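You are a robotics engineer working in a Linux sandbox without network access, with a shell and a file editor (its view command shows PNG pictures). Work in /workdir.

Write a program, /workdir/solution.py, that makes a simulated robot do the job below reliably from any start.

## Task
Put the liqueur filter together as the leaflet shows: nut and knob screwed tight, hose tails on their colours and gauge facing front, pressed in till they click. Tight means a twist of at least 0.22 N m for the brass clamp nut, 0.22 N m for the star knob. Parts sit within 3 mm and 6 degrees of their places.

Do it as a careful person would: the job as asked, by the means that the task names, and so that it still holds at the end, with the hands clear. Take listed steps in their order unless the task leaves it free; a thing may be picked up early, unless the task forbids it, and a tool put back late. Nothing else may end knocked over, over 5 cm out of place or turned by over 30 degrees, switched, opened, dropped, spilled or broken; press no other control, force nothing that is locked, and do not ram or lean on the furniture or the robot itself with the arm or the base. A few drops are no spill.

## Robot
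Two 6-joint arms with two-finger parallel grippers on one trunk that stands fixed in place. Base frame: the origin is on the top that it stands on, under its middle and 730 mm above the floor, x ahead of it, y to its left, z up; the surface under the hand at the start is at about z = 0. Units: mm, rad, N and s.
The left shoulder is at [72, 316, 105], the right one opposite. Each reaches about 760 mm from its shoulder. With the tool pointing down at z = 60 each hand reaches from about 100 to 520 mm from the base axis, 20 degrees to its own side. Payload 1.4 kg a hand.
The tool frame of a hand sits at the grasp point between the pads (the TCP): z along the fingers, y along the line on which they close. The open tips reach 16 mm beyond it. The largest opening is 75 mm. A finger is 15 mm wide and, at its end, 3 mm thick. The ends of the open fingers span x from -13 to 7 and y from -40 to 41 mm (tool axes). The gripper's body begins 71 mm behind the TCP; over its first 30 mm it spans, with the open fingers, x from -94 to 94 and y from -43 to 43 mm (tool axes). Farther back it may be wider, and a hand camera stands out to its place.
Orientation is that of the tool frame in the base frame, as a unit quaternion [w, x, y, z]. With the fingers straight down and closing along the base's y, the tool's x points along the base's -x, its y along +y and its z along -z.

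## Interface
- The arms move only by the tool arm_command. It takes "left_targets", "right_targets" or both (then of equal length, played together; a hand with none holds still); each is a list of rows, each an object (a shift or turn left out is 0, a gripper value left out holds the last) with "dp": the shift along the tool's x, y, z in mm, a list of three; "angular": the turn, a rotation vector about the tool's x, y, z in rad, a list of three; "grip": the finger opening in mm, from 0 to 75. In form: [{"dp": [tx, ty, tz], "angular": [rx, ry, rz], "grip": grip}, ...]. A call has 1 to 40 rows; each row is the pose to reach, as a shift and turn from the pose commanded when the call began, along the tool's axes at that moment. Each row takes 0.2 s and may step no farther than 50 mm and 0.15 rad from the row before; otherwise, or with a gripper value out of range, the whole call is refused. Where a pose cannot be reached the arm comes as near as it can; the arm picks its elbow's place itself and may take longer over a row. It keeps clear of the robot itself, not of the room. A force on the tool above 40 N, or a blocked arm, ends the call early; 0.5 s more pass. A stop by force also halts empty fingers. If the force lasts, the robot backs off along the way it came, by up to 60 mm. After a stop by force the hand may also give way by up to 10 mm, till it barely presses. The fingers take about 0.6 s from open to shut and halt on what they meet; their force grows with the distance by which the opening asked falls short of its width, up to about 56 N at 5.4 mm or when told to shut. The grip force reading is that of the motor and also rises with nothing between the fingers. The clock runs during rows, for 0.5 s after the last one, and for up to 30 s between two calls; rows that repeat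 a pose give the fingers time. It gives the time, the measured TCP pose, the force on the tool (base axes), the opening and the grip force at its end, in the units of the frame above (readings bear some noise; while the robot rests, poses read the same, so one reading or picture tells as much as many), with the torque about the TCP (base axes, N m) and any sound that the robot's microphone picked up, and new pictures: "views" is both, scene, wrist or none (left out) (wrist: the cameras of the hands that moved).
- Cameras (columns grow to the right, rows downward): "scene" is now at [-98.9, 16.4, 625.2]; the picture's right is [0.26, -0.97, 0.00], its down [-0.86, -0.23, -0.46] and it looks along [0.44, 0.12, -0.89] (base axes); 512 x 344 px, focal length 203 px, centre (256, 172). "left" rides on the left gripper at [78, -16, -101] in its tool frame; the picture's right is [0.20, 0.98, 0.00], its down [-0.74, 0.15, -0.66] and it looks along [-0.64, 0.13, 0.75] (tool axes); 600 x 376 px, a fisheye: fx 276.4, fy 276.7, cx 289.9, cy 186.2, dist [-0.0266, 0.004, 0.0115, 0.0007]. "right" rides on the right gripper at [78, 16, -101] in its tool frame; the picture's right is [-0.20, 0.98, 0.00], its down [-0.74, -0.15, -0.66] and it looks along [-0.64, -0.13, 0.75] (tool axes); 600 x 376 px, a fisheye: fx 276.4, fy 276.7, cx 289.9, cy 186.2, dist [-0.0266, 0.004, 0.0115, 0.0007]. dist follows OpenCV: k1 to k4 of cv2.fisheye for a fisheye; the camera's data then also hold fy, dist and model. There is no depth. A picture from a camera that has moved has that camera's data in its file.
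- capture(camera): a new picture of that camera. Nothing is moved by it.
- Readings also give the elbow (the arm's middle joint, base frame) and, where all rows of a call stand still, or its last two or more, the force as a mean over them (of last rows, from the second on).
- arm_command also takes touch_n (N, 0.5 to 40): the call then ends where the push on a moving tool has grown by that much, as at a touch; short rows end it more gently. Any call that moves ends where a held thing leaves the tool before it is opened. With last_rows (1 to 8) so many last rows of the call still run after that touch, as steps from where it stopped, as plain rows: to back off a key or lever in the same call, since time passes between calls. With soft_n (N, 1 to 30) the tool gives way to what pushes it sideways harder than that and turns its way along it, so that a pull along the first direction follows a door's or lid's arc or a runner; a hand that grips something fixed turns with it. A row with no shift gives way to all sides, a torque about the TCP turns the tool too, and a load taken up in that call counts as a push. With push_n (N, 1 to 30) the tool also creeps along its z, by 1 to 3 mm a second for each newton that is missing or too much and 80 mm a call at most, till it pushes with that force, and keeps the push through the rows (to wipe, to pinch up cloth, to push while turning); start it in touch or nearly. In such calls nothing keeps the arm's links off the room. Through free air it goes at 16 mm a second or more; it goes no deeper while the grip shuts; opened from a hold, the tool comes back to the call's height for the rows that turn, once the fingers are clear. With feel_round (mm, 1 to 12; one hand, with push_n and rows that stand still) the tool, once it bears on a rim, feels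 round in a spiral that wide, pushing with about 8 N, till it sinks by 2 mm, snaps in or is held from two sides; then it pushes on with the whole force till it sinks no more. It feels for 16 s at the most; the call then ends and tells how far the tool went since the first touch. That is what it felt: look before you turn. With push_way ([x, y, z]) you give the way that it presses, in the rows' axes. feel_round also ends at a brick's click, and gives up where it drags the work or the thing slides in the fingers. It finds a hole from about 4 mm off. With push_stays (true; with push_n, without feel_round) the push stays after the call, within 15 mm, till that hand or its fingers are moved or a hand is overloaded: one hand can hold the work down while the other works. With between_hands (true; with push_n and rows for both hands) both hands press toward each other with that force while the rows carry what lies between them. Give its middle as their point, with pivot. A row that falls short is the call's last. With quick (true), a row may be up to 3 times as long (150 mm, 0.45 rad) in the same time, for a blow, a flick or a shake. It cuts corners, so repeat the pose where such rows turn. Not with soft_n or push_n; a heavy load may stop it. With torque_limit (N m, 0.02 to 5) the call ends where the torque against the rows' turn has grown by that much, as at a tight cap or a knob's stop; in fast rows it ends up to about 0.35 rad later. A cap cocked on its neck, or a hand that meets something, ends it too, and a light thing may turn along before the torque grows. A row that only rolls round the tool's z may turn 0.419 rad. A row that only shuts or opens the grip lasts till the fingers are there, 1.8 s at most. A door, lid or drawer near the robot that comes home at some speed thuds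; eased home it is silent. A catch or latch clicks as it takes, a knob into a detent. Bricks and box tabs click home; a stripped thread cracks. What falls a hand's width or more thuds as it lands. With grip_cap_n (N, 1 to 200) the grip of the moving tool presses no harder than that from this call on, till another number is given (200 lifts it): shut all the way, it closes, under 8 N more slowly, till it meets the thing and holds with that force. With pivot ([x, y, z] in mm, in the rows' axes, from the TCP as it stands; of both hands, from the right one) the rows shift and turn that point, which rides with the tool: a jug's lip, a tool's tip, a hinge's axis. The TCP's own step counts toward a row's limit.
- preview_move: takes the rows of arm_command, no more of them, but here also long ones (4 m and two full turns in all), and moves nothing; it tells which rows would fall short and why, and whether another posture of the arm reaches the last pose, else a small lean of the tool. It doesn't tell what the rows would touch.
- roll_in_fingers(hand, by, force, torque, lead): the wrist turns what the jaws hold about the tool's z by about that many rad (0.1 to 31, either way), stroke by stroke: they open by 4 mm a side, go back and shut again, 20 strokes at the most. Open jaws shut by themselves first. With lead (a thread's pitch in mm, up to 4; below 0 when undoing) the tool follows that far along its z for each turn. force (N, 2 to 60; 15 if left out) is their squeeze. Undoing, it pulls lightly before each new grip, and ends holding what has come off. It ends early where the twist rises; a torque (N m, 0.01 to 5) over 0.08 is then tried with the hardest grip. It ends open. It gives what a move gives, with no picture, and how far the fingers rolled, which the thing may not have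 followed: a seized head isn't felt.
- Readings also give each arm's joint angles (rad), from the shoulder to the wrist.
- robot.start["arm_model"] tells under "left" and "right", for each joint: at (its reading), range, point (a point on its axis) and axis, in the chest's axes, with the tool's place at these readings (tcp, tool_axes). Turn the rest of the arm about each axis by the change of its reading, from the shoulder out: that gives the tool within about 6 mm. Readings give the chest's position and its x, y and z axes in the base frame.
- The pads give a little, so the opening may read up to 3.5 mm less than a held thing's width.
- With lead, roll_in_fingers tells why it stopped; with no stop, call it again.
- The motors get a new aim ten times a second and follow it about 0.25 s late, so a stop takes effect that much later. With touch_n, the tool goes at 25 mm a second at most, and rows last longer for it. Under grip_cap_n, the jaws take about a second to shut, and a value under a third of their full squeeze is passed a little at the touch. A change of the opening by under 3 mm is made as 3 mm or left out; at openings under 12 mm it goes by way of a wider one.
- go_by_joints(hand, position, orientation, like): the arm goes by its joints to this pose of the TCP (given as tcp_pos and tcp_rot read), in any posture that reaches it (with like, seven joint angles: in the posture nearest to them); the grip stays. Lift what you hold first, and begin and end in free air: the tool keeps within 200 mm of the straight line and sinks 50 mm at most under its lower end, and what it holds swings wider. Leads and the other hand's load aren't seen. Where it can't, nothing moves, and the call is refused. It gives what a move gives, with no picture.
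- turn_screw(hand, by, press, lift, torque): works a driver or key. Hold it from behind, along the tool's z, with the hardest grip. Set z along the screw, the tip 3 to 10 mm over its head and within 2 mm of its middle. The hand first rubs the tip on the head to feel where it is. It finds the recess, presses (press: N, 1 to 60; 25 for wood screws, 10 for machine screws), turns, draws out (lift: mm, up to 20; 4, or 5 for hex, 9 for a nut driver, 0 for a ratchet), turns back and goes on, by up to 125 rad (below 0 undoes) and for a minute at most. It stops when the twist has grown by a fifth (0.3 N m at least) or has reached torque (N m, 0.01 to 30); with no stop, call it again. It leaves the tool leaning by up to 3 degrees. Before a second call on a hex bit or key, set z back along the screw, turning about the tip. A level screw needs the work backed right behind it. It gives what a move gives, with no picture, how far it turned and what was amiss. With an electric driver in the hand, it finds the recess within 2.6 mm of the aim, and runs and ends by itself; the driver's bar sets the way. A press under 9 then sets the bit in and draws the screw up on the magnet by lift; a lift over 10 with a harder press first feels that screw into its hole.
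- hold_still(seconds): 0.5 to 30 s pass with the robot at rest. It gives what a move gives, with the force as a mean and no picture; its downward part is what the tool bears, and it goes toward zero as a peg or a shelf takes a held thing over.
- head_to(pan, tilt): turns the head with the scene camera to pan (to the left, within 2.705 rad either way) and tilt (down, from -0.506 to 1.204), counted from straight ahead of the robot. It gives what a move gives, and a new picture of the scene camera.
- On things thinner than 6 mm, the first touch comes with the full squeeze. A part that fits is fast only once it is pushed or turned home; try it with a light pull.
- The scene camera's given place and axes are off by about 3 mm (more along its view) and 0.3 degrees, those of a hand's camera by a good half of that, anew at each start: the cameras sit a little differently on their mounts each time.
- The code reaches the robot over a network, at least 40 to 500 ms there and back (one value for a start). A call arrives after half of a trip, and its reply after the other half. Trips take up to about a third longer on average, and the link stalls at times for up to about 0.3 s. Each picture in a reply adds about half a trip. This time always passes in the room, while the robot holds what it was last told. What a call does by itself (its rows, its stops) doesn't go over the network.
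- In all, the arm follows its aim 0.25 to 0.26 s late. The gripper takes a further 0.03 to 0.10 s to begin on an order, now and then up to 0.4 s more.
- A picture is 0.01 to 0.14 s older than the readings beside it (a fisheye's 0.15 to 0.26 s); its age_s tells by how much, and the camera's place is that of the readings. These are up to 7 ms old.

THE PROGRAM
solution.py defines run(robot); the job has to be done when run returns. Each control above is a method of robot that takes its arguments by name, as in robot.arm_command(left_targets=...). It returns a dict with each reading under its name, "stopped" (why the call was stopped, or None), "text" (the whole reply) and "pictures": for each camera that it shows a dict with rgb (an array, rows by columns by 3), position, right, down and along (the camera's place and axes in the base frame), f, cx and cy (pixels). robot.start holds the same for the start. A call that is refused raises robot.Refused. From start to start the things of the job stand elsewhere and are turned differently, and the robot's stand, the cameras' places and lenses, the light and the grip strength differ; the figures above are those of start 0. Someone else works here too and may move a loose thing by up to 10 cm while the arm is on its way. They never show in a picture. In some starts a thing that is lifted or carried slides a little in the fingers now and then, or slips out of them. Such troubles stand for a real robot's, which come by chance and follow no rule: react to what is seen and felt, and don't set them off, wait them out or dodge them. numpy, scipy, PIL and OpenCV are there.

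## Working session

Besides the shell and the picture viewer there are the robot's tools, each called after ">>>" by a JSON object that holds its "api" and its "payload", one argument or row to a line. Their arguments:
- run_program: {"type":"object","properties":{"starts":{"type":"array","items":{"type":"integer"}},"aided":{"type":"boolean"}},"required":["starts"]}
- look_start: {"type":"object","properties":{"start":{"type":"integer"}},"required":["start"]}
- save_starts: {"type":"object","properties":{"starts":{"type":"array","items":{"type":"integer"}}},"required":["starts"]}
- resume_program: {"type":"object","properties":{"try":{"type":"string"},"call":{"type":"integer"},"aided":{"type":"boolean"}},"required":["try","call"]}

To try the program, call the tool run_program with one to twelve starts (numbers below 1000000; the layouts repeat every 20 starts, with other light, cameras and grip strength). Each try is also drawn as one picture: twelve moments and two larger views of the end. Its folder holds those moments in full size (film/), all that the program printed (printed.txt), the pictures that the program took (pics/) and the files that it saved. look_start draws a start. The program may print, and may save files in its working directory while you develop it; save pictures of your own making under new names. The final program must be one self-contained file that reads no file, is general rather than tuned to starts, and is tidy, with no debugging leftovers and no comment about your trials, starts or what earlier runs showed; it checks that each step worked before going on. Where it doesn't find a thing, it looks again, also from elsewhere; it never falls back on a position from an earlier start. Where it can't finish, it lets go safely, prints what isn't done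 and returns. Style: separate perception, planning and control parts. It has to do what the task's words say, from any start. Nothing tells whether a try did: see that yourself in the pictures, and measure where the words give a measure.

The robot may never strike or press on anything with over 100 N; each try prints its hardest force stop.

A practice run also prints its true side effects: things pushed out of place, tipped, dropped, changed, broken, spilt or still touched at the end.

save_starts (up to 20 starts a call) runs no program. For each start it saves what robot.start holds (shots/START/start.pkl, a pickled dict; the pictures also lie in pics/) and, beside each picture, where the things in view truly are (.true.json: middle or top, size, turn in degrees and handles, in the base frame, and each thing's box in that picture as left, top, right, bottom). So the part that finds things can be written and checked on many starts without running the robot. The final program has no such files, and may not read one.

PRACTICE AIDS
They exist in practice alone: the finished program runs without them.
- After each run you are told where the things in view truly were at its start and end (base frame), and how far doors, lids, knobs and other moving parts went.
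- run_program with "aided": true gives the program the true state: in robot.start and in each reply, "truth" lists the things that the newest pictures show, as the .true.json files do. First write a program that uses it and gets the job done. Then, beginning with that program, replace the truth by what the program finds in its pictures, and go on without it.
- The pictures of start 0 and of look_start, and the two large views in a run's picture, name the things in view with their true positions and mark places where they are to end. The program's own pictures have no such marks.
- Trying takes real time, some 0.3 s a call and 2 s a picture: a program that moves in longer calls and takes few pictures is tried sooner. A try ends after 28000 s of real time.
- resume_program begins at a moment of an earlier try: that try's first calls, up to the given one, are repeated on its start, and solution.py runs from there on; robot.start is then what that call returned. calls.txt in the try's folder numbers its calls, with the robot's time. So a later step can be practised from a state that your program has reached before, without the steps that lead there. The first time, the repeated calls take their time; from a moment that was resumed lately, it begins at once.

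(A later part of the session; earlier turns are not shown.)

>>> {"api": "run_program", "payload": {
  "starts": [0,9,13,5],
  "aided": true
}}

```text
start 0: the program ran to its end; ended at 1045 s after 344 calls; force stops 0; side effects: none; picture: runs/037_start0/film.png
truly, at the start (base frame, mm): filter base middle [303.0, 155.0, 81.0], turned -98.0 degrees; drain disc middle [362.0, 519.0, 13.0], turned 88.0 degrees; filter pad middle [287.0, 522.0, 18.0], turned 88.0 degrees; drain disc middle [358.0, 430.0, 13.0], turned 88.0 degrees; filter pad middle [284.0, 432.0, 18.0], turned 88.0 degrees; drain disc middle [355.0, 340.0, 13.0], turned 88.0 degrees; filter pad middle [280.0, 343.0, 18.0], turned 88.0 degrees; drain disc middle [56.0, 467.0, 5.0], turned -107.0 degrees; bowl seal middle [322.0, -73.0, 19.0], turned 94.0 degrees; filter bowl middle [395.0, -250.0, 60.0], turned -129.0 degrees; brass clamp nut middle [209.0, 435.0, 15.0], turned 88.0 degrees; star knob middle [205.0, 345.0, 21.0], turned 88.0 degrees; blue hose tail middle [207.0, -73.0, 33.0], turned -86.0 degrees; yellow hose tail middle [211.0, -143.0, 33.0], turned -86.0 degrees; pressure gauge middle [216.0, -212.0, 44.0], turned -86.0 degrees; disc board middle [284.0, 432.0, 11.0], turned -92.0 degrees
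truly, at the end (base frame, mm): filter base middle [303.0, 155.0, 81.0], turned -98.0 degrees; drain disc middle [303.0, 155.0, 57.0], turned 39.0 degrees; drain disc middle [303.0, 154.0, 85.0], turned 37.0 degrees; drain disc middle [303.0, 155.0, 99.0], turned 66.0 degrees; bowl seal middle [303.0, 155.0, 43.0], turned 115.0 degrees; filter bowl middle [395.0, -250.0, 60.0], turned -129.0 degrees; brass clamp nut middle [303.0, 155.0, 121.0], turned 0.0 degrees; star knob middle [205.0, 345.0, 21.0], turned 88.0 degrees; blue hose tail middle [207.0, -73.0, 33.0], turned -86.0 degrees; yellow hose tail middle [211.0, -143.0, 33.0], turned -86.0 degrees; pressure gauge middle [216.0, -212.0, 44.0], turned -86.0 degrees; disc board middle [284.0, 432.0, 11.0], turned -92.0 degrees; bowl board middle [296.0, -137.0, 10.0], turned -86.0 degrees; lemon print tea towel middle [530.0, 553.0, 18.0], its own corners [[622.0, 572.0, 1.0], [492.0, 664.0, 1.0], [471.0, 412.0, 1.0], [669.0, 541.0, 1.0]], 31% lying open
FAILED put on the clamp nut cpu 111

start 9: the program ran to its end; ended at 1342 s after 382 calls; force stops 0; side effects: none; picture: runs/037_start9/film.png
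truly, at the start (base frame, mm): filter base middle [351.0, -2.0, 81.0], turned -88.0 degrees; drain disc middle [412.0, 420.0, 13.0], turned -80.0 degrees; filter pad middle [313.0, 381.0, 18.0], turned 90.0 degrees; drain disc middle [406.0, 334.0, 13.0], turned 68.0 degrees; filter pad middle [313.0, 291.0, 18.0], turned 90.0 degrees; drain disc middle [389.0, 201.0, 13.0], turned 90.0 degrees; filter pad middle [314.0, 201.0, 18.0], turned 90.0 degrees; drain disc middle [112.0, 418.0, 5.0], turned -10.0 degrees; bowl seal middle [383.0, -219.0, 19.0], turned 90.0 degrees; filter bowl middle [454.0, -325.0, 60.0], turned 15.0 degrees; brass clamp nut middle [223.0, 269.0, 15.0], turned 76.0 degrees; star knob middle [239.0, 201.0, 21.0], turned 90.0 degrees; blue hose tail middle [268.0, -211.0, 33.0], turned -90.0 degrees; yellow hose tail middle [239.0, -297.0, 20.0], turned 92.0 degrees; pressure gauge middle [268.0, -351.0, 44.0], turned -90.0 degrees; bowl board middle [353.0, -281.0, 10.0], turned -90.0 degrees
truly, at the end (base frame, mm): filter base middle [164.0, -10.0, 81.0], turned -90.0 degrees; drain disc middle [164.0, -11.0, 89.0], turned -8.0 degrees; drain disc middle [112.0, 418.0, 5.0], turned -10.0 degrees; bowl seal middle [164.0, -11.0, 43.0], turned 87.0 degrees; filter bowl middle [455.0, -325.0, 60.0], turned 15.0 degrees; brass clamp nut middle [224.0, 269.0, 15.0], turned 76.0 degrees; star knob middle [239.0, 201.0, 21.0], turned 90.0 degrees; blue hose tail middle [269.0, -211.0, 33.0], turned -90.0 degrees; yellow hose tail middle [236.0, -297.0, 20.0], turned -177.0 degrees; pressure gauge middle [269.0, -351.0, 44.0], turned -90.0 degrees; bowl board middle [354.0, -281.0, 10.0], turned -90.0 degrees; disc board middle [314.0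, 291.0, 11.0], turned -90.0 degrees; folded blue t-shirt middle [334.0, 828.0, 52.0], turned -90.0 degrees; folded blue t-shirt middle [335.0, 823.0, 31.0], turned -89.0 degrees; lemon print tea towel middle [580.0, 403.0, 18.0], its own corners [[672.0, 422.0, 1.0], [542.0, 514.0, 1.0], [521.0, 262.0, 1.0], [719.0, 391.0, 1.0]], 31% lying open; terracotta tile middle [140.0, 838.0, 5.0], turned -90.0 degrees
FAILED stack filter pad 3 cpu 135

start 13: the program ran to its end; ended at 1616 s after 504 calls; force stops 0; side effects: fl gauge is still touched; picture: runs/037_start13/film.png
truly, at the start (base frame, mm): filter base middle [394.0, -189.0, 81.0], turned 95.0 degrees; drain disc middle [434.0, 204.0, 13.0], turned -97.0 degrees; filter pad middle [341.0, 202.0, 18.0], turned 89.0 degrees; drain disc middle [415.0, 111.0, 13.0], turned 89.0 degrees; filter pad middle [340.0, 112.0, 18.0], turned 89.0 degrees; drain disc middle [414.0, 21.0, 13.0], turned 89.0 degrees; filter pad middle [339.0, 22.0, 18.0], turned 89.0 degrees; drain disc middle [110.0, 131.0, 5.0], turned -129.0 degrees; bowl seal middle [356.0, -413.0, 19.0], turned 91.0 degrees; filter bowl middle [329.0, -588.0, 60.0], turned -119.0 degrees; brass clamp nut middle [265.0, 112.0, 15.0], turned 89.0 degrees; star knob middle [264.0, 22.0, 21.0], turned 89.0 degrees; blue hose tail middle [255.0, -351.0, 20.0], turned -64.0 degrees; yellow hose tail middle [243.0, -478.0, 33.0], turned -89.0 degrees; pressure gauge middle [244.0, -548.0, 44.0], turned -89.0 degrees; disc board middle [340.0, 112.0, 11.0], turned -91.0 degrees
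truly, at the end (base frame, mm): filter base middle [309.0, -174.0, 81.0], turned 104.0 degrees; drain disc middle [308.0, -174.0, 99.0], turned -166.0 degrees; filter pad middle [308.0, -175.0, 64.0], turned 48.0 degrees; drain disc middle [308.0, -174.0, 71.0], turned 55.0 degrees; filter pad middle [308.0, -174.0, 78.0], turned 50.0 degrees; drain disc middle [308.0, -174.0, 85.0], turned 66.0 degrees; filter pad middle [308.0, -174.0, 92.0], turned 43.0 degrees; drain disc middle [309.0, -175.0, 57.0], turned 34.0 degrees; bowl seal middle [309.0, -174.0, 42.0], turned 134.0 degrees; filter bowl middle [310.0, -175.0, 97.0], turned 1.0 degrees; brass clamp nut middle [309.0, -174.0, 111.0], turned 35.0 degrees; star knob middle [309.0, -174.0, 163.0], turned 78.0 degrees; blue hose tail middle [255.0, -351.0, 20.0], turned -64.0 degrees; yellow hose tail middle [243.0, -478.0, 33.0], turned -89.0 degrees; pressure gauge middle [302.0, -259.0, 90.0], turned -75.0 degrees; bowl board middle [328.0, -477.0, 10.0], turned -89.0 degrees
CRASH cpu 147

start 5: the program ran to its end; ended at 1378 s after 373 calls; force stops 0; side effects: none; picture: runs/037_start5/film.png
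truly, at the start (base frame, mm): filter base middle [407.0, -4.0, 81.0], turned 78.0 degrees; drain disc middle [401.0, 379.0, 13.0], turned 90.0 degrees; filter pad middle [326.0, 379.0, 18.0], turned 90.0 degrees; drain disc middle [401.0, 289.0, 13.0], turned 90.0 degrees; filter pad middle [326.0, 289.0, 18.0], turned 90.0 degrees; drain disc middle [412.0, 208.0, 13.0], turned -55.0 degrees; filter pad middle [326.0, 199.0, 18.0], turned 90.0 degrees; drain disc middle [213.0, 402.0, 12.0], turned -79.0 degrees; bowl seal middle [392.0, -238.0, 19.0], turned 86.0 degrees; filter bowl middle [446.0, -406.0, 60.0], turned -98.0 degrees; brass clamp nut middle [251.0, 289.0, 15.0], turned 90.0 degrees; star knob middle [244.0, 167.0, 21.0], turned 161.0 degrees; blue hose tail middle [274.0, -173.0, 20.0], turned 33.0 degrees; yellow hose tail middle [272.0, -292.0, 33.0], turned -94.0 degrees; pressure gauge middle [219.0, -306.0, 17.0], turned 22.0 degrees; bowl board middle [357.0, -298.0, 10.0], turned -94.0 degrees
truly, at the end (base frame, mm): filter base middle [168.0, -19.0, 81.0], turned 39.0 degrees; drain disc middle [169.0, -19.0, 71.0], turned 6.0 degrees; filter pad middle [168.0, -19.0, 92.0], turned -1.0 degrees; drain disc middle [169.0, -19.0, 99.0], turned 20.0 degrees; filter pad middle [168.0, -19.0, 78.0], turned 21.0 degrees; drain disc middle [168.0, -19.0, 85.0], turned -110.0 degrees; filter pad middle [169.0, -19.0, 64.0], turned 89.0 degrees; drain disc middle [168.0, -19.0, 57.0], turned -14.0 degrees; bowl seal middle [167.0, -19.0, 42.0], turned 64.0 degrees; filter bowl middle [168.0, -20.0, 97.0], turned 15.0 degrees; brass clamp nut middle [168.0, -19.0, 111.0], turned -15.0 degrees; star knob middle [168.0, -19.0, 163.0], turned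 148.0 degrees; blue hose tail middle [274.0, -173.0, 20.0], turned 33.0 degrees; yellow hose tail middle [272.0, -292.0, 33.0], turned -94.0 degrees; pressure gauge middle [218.0, -306.0, 17.0], turned 22.0 degrees; bowl board middle [357.0, -298.0, 10.0], turned -94.0 degrees
FAILED press in the gauge cpu 130
```

```bash
cd /workdir && wc -l src/*.py devrun.py && cat lg.sh && ./lg.sh 037 200 400 | head -230
```

```text
   342 src/a_geometry.py
   149 src/b_models.py
   528 src/c_vision.py
   580 src/d_planning.py
   240 src/e_control.py
   238 src/f_scout.py
   353 src/g_job.py
    84 devrun.py
  2514 total
#!/bin/bash
# lg.sh RUN : summary of troubles
for d in /workdir/runs/$1_start*; do echo "== $(basename $d) $(tail -1 $d/printed.txt) $(grep END $d/log.txt)"; grep -E "TROUBLE|CRASH|STOPPED|Error" $d/log.txt | cut -c1-${2:-150} | head -${3:-8}; done
== 037_start0 FAILED put on the clamp nut cpu 111  1042 END t=1042.0
  320 TROUBLE stack filter pad 2 the fingers missed the filter pad
  474 TROUBLE stack drain disc 4 the fingers missed the drain disc
  495 TROUBLE stack drain disc 4 the fingers missed the drain disc
  516 TROUBLE stack drain disc 4 the fingers missed the drain disc
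  537 TROUBLE stack drain disc 4 the fingers missed the drain disc
  561 TROUBLE stack drain disc 4 the fingers missed the drain disc
  665 TROUBLE put on the clamp nut the clamp nut is gone from where it was
  752 TROUBLE put on the clamp nut the clamp nut is nowhere to be seen
  824 TROUBLE put on the clamp nut the clamp nut is nowhere to be seen
  897 TROUBLE put on the clamp nut the clamp nut is nowhere to be seen
  970 TROUBLE put on the clamp nut the clamp nut is nowhere to be seen
 1042 TROUBLE put on the clamp nut the clamp nut is nowhere to be seen
== 037_start13 CRASH cpu 147  1616 END t=1616.1
  623 STOPPED stopped in row 5 (right hand): the held thing left the tool; the commanded pose is now the measured one
  624 TROUBLE put on the clamp nut the right arm was stopped on its way
  920 TROUBLE put on the bowl the bowl is gone from where it was
 1049 TROUBLE put on the bowl the bowl is not as it was
 1398 TROUBLE press in the gauge the gauge is not as it was
 1409 TROUBLE press in the gauge the gauge is not as it was
 1482 TROUBLE press in the gauge the gauge did not click
 1530 TROUBLE press in the gauge the gauge did not click
 1572 TROUBLE press in the gauge the gauge did not click
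 1616 TROUBLE press in the gauge the gauge did not click
 1616 CRASH Traceback (most recent call last):
IndexError: index 1 is out of bounds for axis 0 with size 1
== 037_start5 FAILED press in the gauge cpu 130  1378 END t=1378.2
  928 TROUBLE put on the bowl the bowl is not as it was
 1330 TROUBLE press in the gauge no hand can bring the gauge to its place
 1342 TROUBLE press in the gauge no hand can bring the gauge to its place
 1350 TROUBLE press in the gauge no hand can bring the gauge to its place
 1359 TROUBLE press in the gauge no hand can bring the gauge to its place
 1368 TROUBLE press in the gauge no hand can bring the gauge to its place
 1378 TROUBLE press in the gauge no hand can bring the gauge to its place
== 037_start9 FAILED stack filter pad 3 cpu 135  1338 END t=1338.3
  366 TROUBLE stack filter pad 1 the fingers missed the filter pad
  529 TROUBLE stack filter pad 2 the filter pad is gone from where it was
  695 STOPPED stopped in row 18 (left hand): the held thing left the tool; the commanded pose is now the measured one
  699 TROUBLE stack filter pad 2 the hand with the filter pad was stopped
  876 TROUBLE stack filter pad 3 the filter pad is nowhere to be seen
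  970 TROUBLE stack filter pad 3 the filter pad is nowhere to be seen
 1062 TROUBLE stack filter pad 3 the filter pad is nowhere to be seen
 1154 TROUBLE stack filter pad 3 the filter pad is nowhere to be seen
 1246 TROUBLE stack filter pad 3 the filter pad is nowhere to be seen
 1338 TROUBLE stack filter pad 3 the filter pad is nowhere to be seen
```

```bash
cd /workdir && cat src/a_geometry.py src/b_models.py
```

```text
from dataclasses import dataclass
from functools import cached_property, lru_cache
from itertools import product

import cv2
import numpy as np
from scipy.optimize import least_squares
from scipy.sparse.csgraph import dijkstra
from scipy.spatial import ConvexHull, cKDTree
from scipy.spatial.transform import Rotation

# ======================================================================================
# Geometry
# ======================================================================================

EX, EY, UP = np.eye(3)
DOWN = np.diag([-1.0, 1, -1])
HANDS = ("left", "right")


def vec(*values):
    return np.array(values, float)


def unit(v):
    return v / (np.linalg.norm(v, axis=-1, keepdims=True) + 1e-12)


def norm(v):
    return float(np.linalg.norm(v))


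def cross(a, b):
    return vec(a[1] * b[2] - a[2] * b[1], a[2] * b[0] - a[0] * b[2], a[0] * b[1] - a[1] * b[0])


def flat(v):
    return vec(v[0], v[1], 0)


def turn(rotvec):
    return cv2.Rodrigues(np.asarray(rotvec, float))[0]


def spin(axis, degrees):
    return turn(np.asarray(axis, float) * np.radians(degrees))


def rotvec(R):
    return Rotation.from_matrix(R).as_rotvec()


def swing(a, b):
    """The smallest rotation that takes direction a to direction b."""
    axis = cross(a, b)
    return turn(unit(axis) * np.arctan2(norm(axis), np.dot(a, b)))


def between(a, b):
    return float(np.degrees(np.arctan2(norm(cross(a, b)), np.dot(a, b))))


def heading(v):
    return float(np.degrees(np.arctan2(v[1], v[0])))


def wrap(degrees):
    return (degrees + 180) % 360 - 180


def circle(radius, z=0.0, count=24):
    a = (np.arange(count) + 0.5) * 2 * np.pi / count
    return np.c_[radius * np.cos(a), radius * np.sin(a), np.full(count, float(z))]


def corners(xs, ys, zs):
    return np.array([(x, y, z) for x in xs for y in ys for z in zs], float)


class Pose:
    """A rigid transform: a position in mm and a rotation matrix."""

    def __init__(self, p=(0, 0, 0), R=None):
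        self.p = np.array(p, float)
        self.R = np.eye(3) if R is None else np.array(R, float)

    def __call__(self, points):
        return np.asarray(points, float) @ self.R.T + self.p

    def __matmul__(self, other):
        return Pose(self(other.p), self.R @ other.R)

    @property
    def inv(self):
        return Pose(-self.p @ self.R, self.R.T)

    @property
    def axis(self):
        return self.R[:, 2]

    @property
    def yaw(self):
        return heading(self.R[:, 0])

    @property
    def tilt(self):
        return between(self.axis, UP)

    def shifted(self, shift):
        return Pose(self.p + shift, self.R)

    def turned(self, R, about=None):
        about = self.p if about is None else about
        return Pose(about + R @ (self.p - about), R @ self.R)

    def stepped(self, step):
        return Pose(self.p + step[:3], turn(step[3:]) @ self.R)

    def minus(self, other):
        """The step (shift, rotation vector) that leads from the other pose to this one."""
        return np.r_[self.p - other.p, rotvec(self.R @ other.R.T)]

    def toward(self, other, share):
        return self.stepped(other.minus(self) * share)


class Solid:
    """The convex hull of some points, with an optional convex bore taken out of it."""

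    def __init__(self, points, bore=None, colour=None):
        self.points, self.colour = np.asarray(points, float), colour
        self.faces = self._faces(self.points)
        self.low, self.high = self.points.min(0), self.points.max(0)
        self.bore = None if bore is None else self._faces(bore)

    @staticmethod
    def _faces(points):
        return np.unique(ConvexHull(points).equations.round(5), axis=0)

    @staticmethod
    def _clip(faces, eye, rays, grow):
        gap = faces[:, :3] @ eye + faces[:, 3] - grow
        rate = rays @ faces[:, :3].T
        t = -gap / np.where(np.abs(rate) < 1e-9, 1e-9, rate)
        return np.where(rate <= -1e-9, t, 0).max(1), np.where(rate > -1e-9, t, 1e6).min(1)

    def entry(self, eye, rays, grow=0.0):
        """How far unit rays from the eye travel before they meet the solid."""
        near, far = self._clip(self.faces, eye, rays, grow)
        if self.bore is not None:
            hole_near, hole_far = self._clip(self.bore, eye, rays, -grow)
            near = np.where((hole_near <= near) & (near <= hole_far), hole_far, near)
        return np.where(near < far, near, np.inf)

    @staticmethod
    def excess(faces, points):
        return (points @ faces[:, :3].T + faces[:, 3]).max(1)

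    def distance(self, points):
        """A lower bound of each point's distance from the hull; negative inside."""
        return self.excess(self.faces, points)


def blunt(outward, slopes):
    """The normals of the two faces that meet at each point of a level edge, from their elevations."""
    return np.stack([outward * np.cos(a) + UP * np.sin(a) for a in np.radians(slopes)], 1)


class Shape:
    """A thing's solids and the edges that a camera can see on it."""

    def __init__(self, step=2.5):
        self.step = step
        self.solids, self.cones = [], []
        self.points, self.tangents, self.sides = np.zeros((0, 3)), np.zeros((0, 3)), np.zeros((0, 2, 3))

    def add(self, points, tangents, sides=0.0):
        """Adds edge points. A blunt edge, given with its two faces' normals, shows only on the outline."""
        self.points = np.vstack([self.points, points])
        self.tangents = np.vstack([self.tangents, np.broadcast_to(tangents, points.shape)])
        self.sides = np.vstack([self.sides, np.broadcast_to(sides, (len(points), 2, 3))])
        return self

    def ring(self, radius, z, at=Pose(), step=None, slopes=None):
        points = circle(radius, z, max(12, int(2 * np.pi * radius / (step or self.step))))
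        sides = 0.0 if slopes is None else blunt(unit(points * [1, 1, 0]), slopes) @ at.R.T
        return self.add(at(points), unit(np.cross(UP, points)) @ at.R.T, sides)

    def line(self, a, b, step=None):
        a, b = vec(*a), vec(*b)
        count = max(2, int(norm(b - a) / (step or self.step)))
        return self.add(a + np.outer((np.arange(count) + 0.5) / count, b - a), unit(b - a))

    def tube(self, radius, low, high, bore=0.0, top_radius=None, at=Pose(), rings=True, colour=None):
        top_radius = radius if top_radius is None else top_radius
        hull = np.vstack([circle(radius, low, 28), circle(top_radius, high, 28)])
        hole = at(np.vstack([circle(bore, low - 1, 20), circle(bore, high + 1, 20)])) if bore else None
        self.solids.append(Solid(at(hull), hole, colour))
        self.cones.append((at, radius, low, top_radius, high))
        if rings:
            self.ring(radius, low, at).ring(top_radius, high, at)
            if bore:
                self.ring(bore, low, at).ring(bore, high, at)
        return self

    def drum(self, radius, low, high, chamfer, at=Pose(), colour=None):
        """A cylinder with chamfered rims."""
        rims = [(radius - chamfer, low, (-90, -45)), (radius, low + chamfer, (-45, 0)),
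                (radius, high - chamfer, (0, 45)), (radius - chamfer, high, (45, 90))]
        self.solids.append(Solid(at(np.vstack([circle(r, z, 24) for r, z, _ in rims])), None, colour))
        self.cones.append((at, radius, low + chamfer, radius, high - chamfer))
        for r, z, slopes in rims:
            self.ring(r, z, at, slopes=slopes)
        return self

    def prism(self, outline, low, high, step=None, colour=None):
        lower = np.c_[outline, np.full(len(outline), low)]
        upper = np.c_[outline, np.full(len(outline), high)]
        self.solids.append(Solid(np.vstack([lower, upper]), None, colour))
        for i in range(len(outline)):
            self.line(lower[i - 1], lower[i], step).line(upper[i - 1], upper[i], step)
            self.line(lower[i], upper[i], step)
        return self

    def block(self, half_x, half_y, low, high, step=None):
        return self.prism(vec(half_x, half_y) * [[1, 1], [-1, 1], [-1, -1], [1, -1]], low, high, step)

    def edges(self, eye):
        """Edge points and their tangents, with the outlines of round parts as seen from the eye."""
        shown = np.einsum("ijk,ik->ij", self.sides, eye - self.points).prod(1) <= 0
        points, tangents = [self.points[shown]], [self.tangents[shown]]
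        for at, r0, z0, r1, z1 in self.cones:
            e = at.inv(eye)
            reach = (r0 + (r1 - r0) * (e[2] - z0) / (z1 - z0)) / max(norm(e[:2]), 1e-6)
            if abs(reach) < 0.95 and z1 - z0 > 3:
                count = max(2, int((z1 - z0) / min(self.step, 2.0)))
                for side in (1, -1):
                    out = turn(UP * (np.arctan2(e[1], e[0]) + side * np.arccos(reach)))[:, 0]
                    a, b = at(out * r0 + UP * z0), at(out * r1 + UP * z1)
                    points.append(a + np.outer((np.arange(count) + 0.5) / count, b - a))
                    tangents.append(np.tile(unit(b - a), (count, 1)))
        return np.vstack(points), np.vstack(tangents)

    @cached_property
    def hull(self):
        return np.vstack([s.points for s in self.solids])

    @cached_property
    def ball(self):
        middle = (self.hull.min(0) + self.hull.max(0)) / 2
        return middle, np.linalg.norm(self.hull - middle, axis=1).max()

    @cached_property
    def skin(self):
        """Points about 4 mm apart all over the outside."""
        points = [self.points]
        for solid in self.solids:
            for a, b, c in solid.points[ConvexHull(solid.points).simplices]:
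                count = int(max(norm(b - a), norm(c - a), norm(c - b)) / 3) + 1
                u, v = np.array([(i, j) for i in range(count + 1) for j in range(count + 1 - i)]).T / count
                face = a + np.outer(u, b - a) + np.outer(v, c - a)
                points.append(face if solid.bore is None else face[solid.excess(solid.bore, face) > 0])
        points = np.vstack(points)
        return points[np.unique(np.floor(points / 4), axis=0, return_index=True)[1]]

    def gap(self, points, most=30.0):
        """About how far the nearest of some points is, up to a limit."""
        for solid in self.solids:
            near = points[((points > solid.low - most) & (points < solid.high + most)).all(1)]
            if len(near):
                most = min(most, solid.distance(near).min())
        return most

    def entry(self, eye, rays, grow=0.0):
        return np.min([s.entry(eye, rays, grow) for s in self.solids], axis=0)

    def distance(self, points):
        return np.min([s.distance(points) for s in self.solids], axis=0)


def angle_about(axis, a, b):
    a, b = a - axis * (a @ axis), b - axis * (b @ axis)
    return np.arctan2(axis @ cross(a, b), a @ b)


class Chain:
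    """One arm's kinematics: a turning base, three parallel joints and a two-joint wrist."""

    def __init__(self, model, chest):
        used = [i for i, axis in enumerate(model["axis"]) if any(axis)]
        self.home = np.array(model["at"])[used]
        self.low, self.high = np.array(model["range"])[used].T
        self.points = np.array(model["point"])[used] + chest
        self.axes = unit(np.array(model["axis"])[used])
        self.tool = Pose(np.array(model["tcp"]) + chest,
                         Rotation.from_matrix(np.array(model["tool_axes"]).T).as_matrix())
        p, a = self.points, self.axes
        self.wrist = p[5] + a[5] * ((p[4] - p[5]) @ a[5])
        self.foot = flat(p[0])

    def frames(self, q):
        """The tool's pose, and a point on and the direction of every joint's axis."""
        link, points, axes = Pose(), [], []
        for point, axis, angle in zip(self.points, self.axes, q - self.home):
            points.append(link(point))
            axes.append(link.R @ axis)
            link = link @ Pose().turned(turn(axis * angle), point)
        return link @ self.tool, np.array(points), np.array(axes)

    def pose(self, q):
        return self.frames(q)[0]

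    def jacobian(self, q, point=None):
        tool, points, axes = self.frames(q)
        return np.vstack([np.cross(axes, (tool.p if point is None else point) - points).T, axes.T])

    def solve(self, pose):
        """The joint angles for a pose, whatever their limits; None if it is too far away."""
        p, a = self.points, self.axes
        motion = pose @ self.tool.inv
        swivel = angle_about(a[0], cross(a[1], UP), motion(self.wrist) - p[0])
        motion = motion.turned(turn(-a[0] * swivel), p[0])
        last = motion.R @ a[5]
        fifth = unit(cross(a[3], last)) * np.sign(cross(a[3], a[5]) @ a[4])
        bend = angle_about(a[3], a[4], fifth)
        bent = turn(a[3] * bend)
        span = motion(self.wrist) - bent @ (self.wrist - p[3]) - p[1]
        upper, fore = p[2] - p[1], p[3] - p[2]
        cosine = (span @ span - upper @ upper - fore @ fore) / (2 * norm(upper) * norm(fore))
        if abs(cosine) > 0.999:
            return None
        elbow = np.arccos(cosine) - angle_about(a[2], upper, fore)
        shoulder = angle_about(a[1], upper + turn(a[2] * elbow) @ fore, span)
        lean = angle_about(fifth, bent @ a[5], last)
        roll = angle_about(last, fifth, motion.R @ a[4])
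        q = self.home + [swivel, shoulder, elbow, bend - shoulder - elbow, lean, roll]
        middle = (self.low + self.high) / 2
        return middle + (q - middle + np.pi) % (2 * np.pi) - np.pi

    def room(self, q):
        """The least angle that is left to any joint's end."""
        return float(np.min(np.minimum(q - self.low, self.high - q)))
from a_geometry import *
# ======================================================================================
# Models of the hand and the parts
# ======================================================================================


@lru_cache(maxsize=None)
def hand_shape(hand, width):
    """The gripper at an opening in whole mm, with the outline that its own camera sees."""
    shape = Shape(2.0)
    tip = [(7, 0, 16), (7, 2.7, 16), (-4, 0, 15), (-4, 2.7, 15)]
    kink = [(7, 0, -12), (7, 7.5, -12), (-28, 0, -12), (-28, 5, -12)]
    root = [(7, 23, -50), (7, 23, -68), (7, 3, -68), (-84, 3, -62), (-84, 23, -68), (-84, 3, -68)]
    outline = [(7.3, 18.5, -38.5), (7.2, 7.6, -12.1), (7.1, 2.7, 15.9), (6.6, 0.2, 15.4),
               (-4.3, 0, 14.8), (-23.1, 0.5, -6), (-42.2, 1.9, -27.5)]
    for side in (1, -1):
        for points in (tip + kink, kink + root):
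            shape.solids.append(Solid((np.array(points) + EY * width / 2) * [1, side, 1]))
        line = (np.array(outline) + EY * width / 2) * [1, side, 1]
        for a, b in zip(line, line[1:]):
            shape.line(a, b)
    shape.solids.append(Solid(corners((8, -92), (-48, 48), (-63, -200))))
    return shape


@lru_cache(maxsize=None)
def hand_body(hand, width):
    """All of a hand that can meet something: fingers, body, camera and wrist."""
    side = 16 if hand == "right" else -16
    camera = np.vstack([corners((64, 94), (side - 20, side + 20), (-90, -132)), corners((8,), (-25, 25), (-105, -150))])
    body = Shape()
    body.solids = hand_shape(hand, width).solids[:4] + [
        Solid(corners((8, -94), (-45, 45), (-68, -135))), Solid(camera),
        Solid(corners((-5, -120), (-38, 38), (-135, -275)))]
    body.bulk = np.vstack([solid.points for solid in body.solids[4:]])
    return body


DECK, BOSS_TOP, SLEEVE_TOP, THREAD_TOP, ROD_TOP = 40.0, 52.1, 97.4, 110.5, 161.0
PORTS = {"blue tail": vec(-80, -24, DECK), "yellow tail": vec(80, -24, DECK), "gauge": vec(-80, 28, DECK)}


def base_shape():
    shape = Shape().block(114.6, 64.9, 2.8, 13, 6).block(104.9, 49.8, 13, DECK, 4)
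    for port in PORTS.values():
        shape.ring(15.15, 0.6, Pose(port)).ring(7.0, 0.6, Pose(port))
    shape.tube(32.4, DECK, BOSS_TOP - 2.2).ring(30.2, BOSS_TOP)
    shape.tube(32.4, BOSS_TOP - 2.2, BOSS_TOP, top_radius=30.2, rings=False)
    return shape.tube(7.9, BOSS_TOP, SLEEVE_TOP).tube(6.1, SLEEVE_TOP, THREAD_TOP).tube(3.9, THREAD_TOP, ROD_TOP)


def knob_shape():
    angles = np.arange(72) * np.pi / 36
    rays = np.c_[np.cos(angles), np.sin(angles), 0 * angles]
    star = rays * (18.8 + 1.2 * np.cos(6 * angles))[:, None]
    along = unit(np.roll(star, -1, 0) - np.roll(star, 1, 0))
    shape = Shape(1.8)
    for inset, z, slopes in ((0, 13.3, (-90, 0)), (0, 24.4, (0, 50)), (2, 26, (50, 90))):
        shape.add(star - inset * rays + UP * z, along, blunt(np.cross(along, UP), slopes))
    shape.solids.append(Solid(np.vstack([0.96 * star[::6] + UP * z for z in (13.3, 25)]), None, "dark"))
    return shape.tube(10.7, 0, 13.3, colour="dark")


def tail_shape(colour):
    shape = Shape(1.5).tube(5, -12, 0).drum(12, 0, 16, 0.8, colour=colour)
    for low in (16, 22.7, 29.4):
        shape.tube(6.2, low, low + 6.6, top_radius=4.5, rings=False)
    return shape.ring(4.5, 36.6)


def gauge_shape():
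    dial = Pose((0, 0, 36.8), spin(EX, 90))
    shape = Shape(1.8).tube(5, -12, 0).prism(circle(9.3, 0, 6)[:, :2], 0, 15.5, colour="gold")
    shape.drum(22.5, -9, 9, 0.7, dial, "dark").ring(19.8, 9.2, dial)
    shape.solids.append(Solid(dial(np.vstack([circle(20.1, 8), circle(20.1, 9.1)])), None, "light"))
    return shape


def bowl_shape():
    shape = Shape(4.0).tube(41, 0, 4.2).tube(37, 4.2, 85, rings=False).ring(37, 85, step=3)
    shape.tube(14, 88, 105, 6, rings=False).ring(14, 88, step=2)
    return shape.ring(14, 105, step=1.2).ring(6, 105, step=1.5)


def lying(height, rolls=(0,), count=16):
    return [Pose(UP * height, spin(UP, yaw) @ spin(EY, 90) @ spin(UP, roll))
            for yaw in np.arange(count) * 360 / count for roll in rolls]


def upright(height=0.0, yaws=(0,)):
    return [Pose(UP * height, spin(UP, yaw)) for yaw in yaws]


@dataclass(eq=False)
class Kind:
    """A sort of part: its shape, the coloured spot by which it is found, and how it may rest."""

    name: str
    shape: Shape
    colours: tuple
    radii: tuple
    middle: float
    rests: list
    count: int = 1
    round: bool = True
    support: float = 0.6
    squeeze: float = 30.0
    lies: tuple = (np.eye(3),)


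@dataclass(eq=False)
class Part:
    """A part and where it is: in the base frame, or in the tool frame while a hand holds it."""

    kind: Kind
    pose: Pose
    mounted: bool = False

    @property
    def middle(self):
        return self.pose(self.kind.shape.ball[0])


BOARD_TOP, RAIL_TOP, RACK_TOP = 8.0, 16.0, 21.0
SIDEWAYS = spin(EY, 90)
TAIL_RESTS = upright(RACK_TOP) + lying(16)
GAUGE_RESTS = upright(RACK_TOP, range(0, 360, 30)) + lying(14, (90, 270)) + lying(20, (45, 135, 225, 315))
GAUGE_RESTS += lying(23, (0, 180))
BOWL_RESTS = upright(6) + [Pose(UP * 6, spin(UP, yaw) @ spin(EY, 10)) for yaw in range(0, 360, 60)]

BASE = base_shape()
DISC_BOARD, BOWL_BOARD = Shape().block(109, 135, 0, BOARD_TOP, 8), Shape().block(135, 130, 0, BOARD_TOP, 8)
BOARD_FIXTURES = [(Shape().block(15, 90, BOARD_TOP, RACK_TOP - 0.5), Pose((-85, 0, 0)))]
PLATE = Shape().block(36, 100, 0, 10)
PLATES = [(PLATE, Pose((60, y, 0))) for y in (300, -300)]
NECK = Shape(1.0).tube(14, DECK + 93, DECK + 110, 6).tube(3.9, DECK + 110, ROD_TOP)
SEAL = Kind("seal", Shape().tube(41.5, 0, 5, 33.8, colour="red"), ("red",), (32, 43), 3, upright(RAIL_TOP),
            squeeze=10)
DISC = Kind("drain disc", Shape().tube(28.8, 0, 9.8, 8.8, colour="teal"), ("teal",), (9, 29), 5, upright(5), 4)
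PAD = Kind("filter pad", Shape().tube(29, 0, 4, 9, colour="light"), ("white",), (10, 28), 2, upright(RAIL_TOP), 3,
           squeeze=6)
NUT = Kind("clamp nut", Shape(2.0).tube(18.45, 0, 14, 6.6, colour="gold"), ("gold",), (0, 18), 7, upright(6))
KNOB = Kind("star knob", knob_shape(), ("dark",), (0, 19), 18, upright(6, (0, 15, 30, 45)), round=False)
BOWL = Kind("bowl", bowl_shape(), (), (), 105, BOWL_RESTS, support=0.45)
BLUE = Kind("blue tail", tail_shape("blue"), ("blue",), (0, 12), 8, TAIL_RESTS, lies=(SIDEWAYS,))
YELLOW = Kind("yellow tail", tail_shape("yellow"), ("yellow",), (0, 12), 8, TAIL_RESTS, lies=(SIDEWAYS,))
GAUGE = Kind("gauge", gauge_shape(), ("dark", "white"), (0, 17), 36.8, GAUGE_RESTS, round=False,
             lies=(spin(EX, 90), spin(EX, -90)))
KINDS = (SEAL, DISC, PAD, NUT, KNOB, BOWL, BLUE, YELLOW, GAUGE)
```

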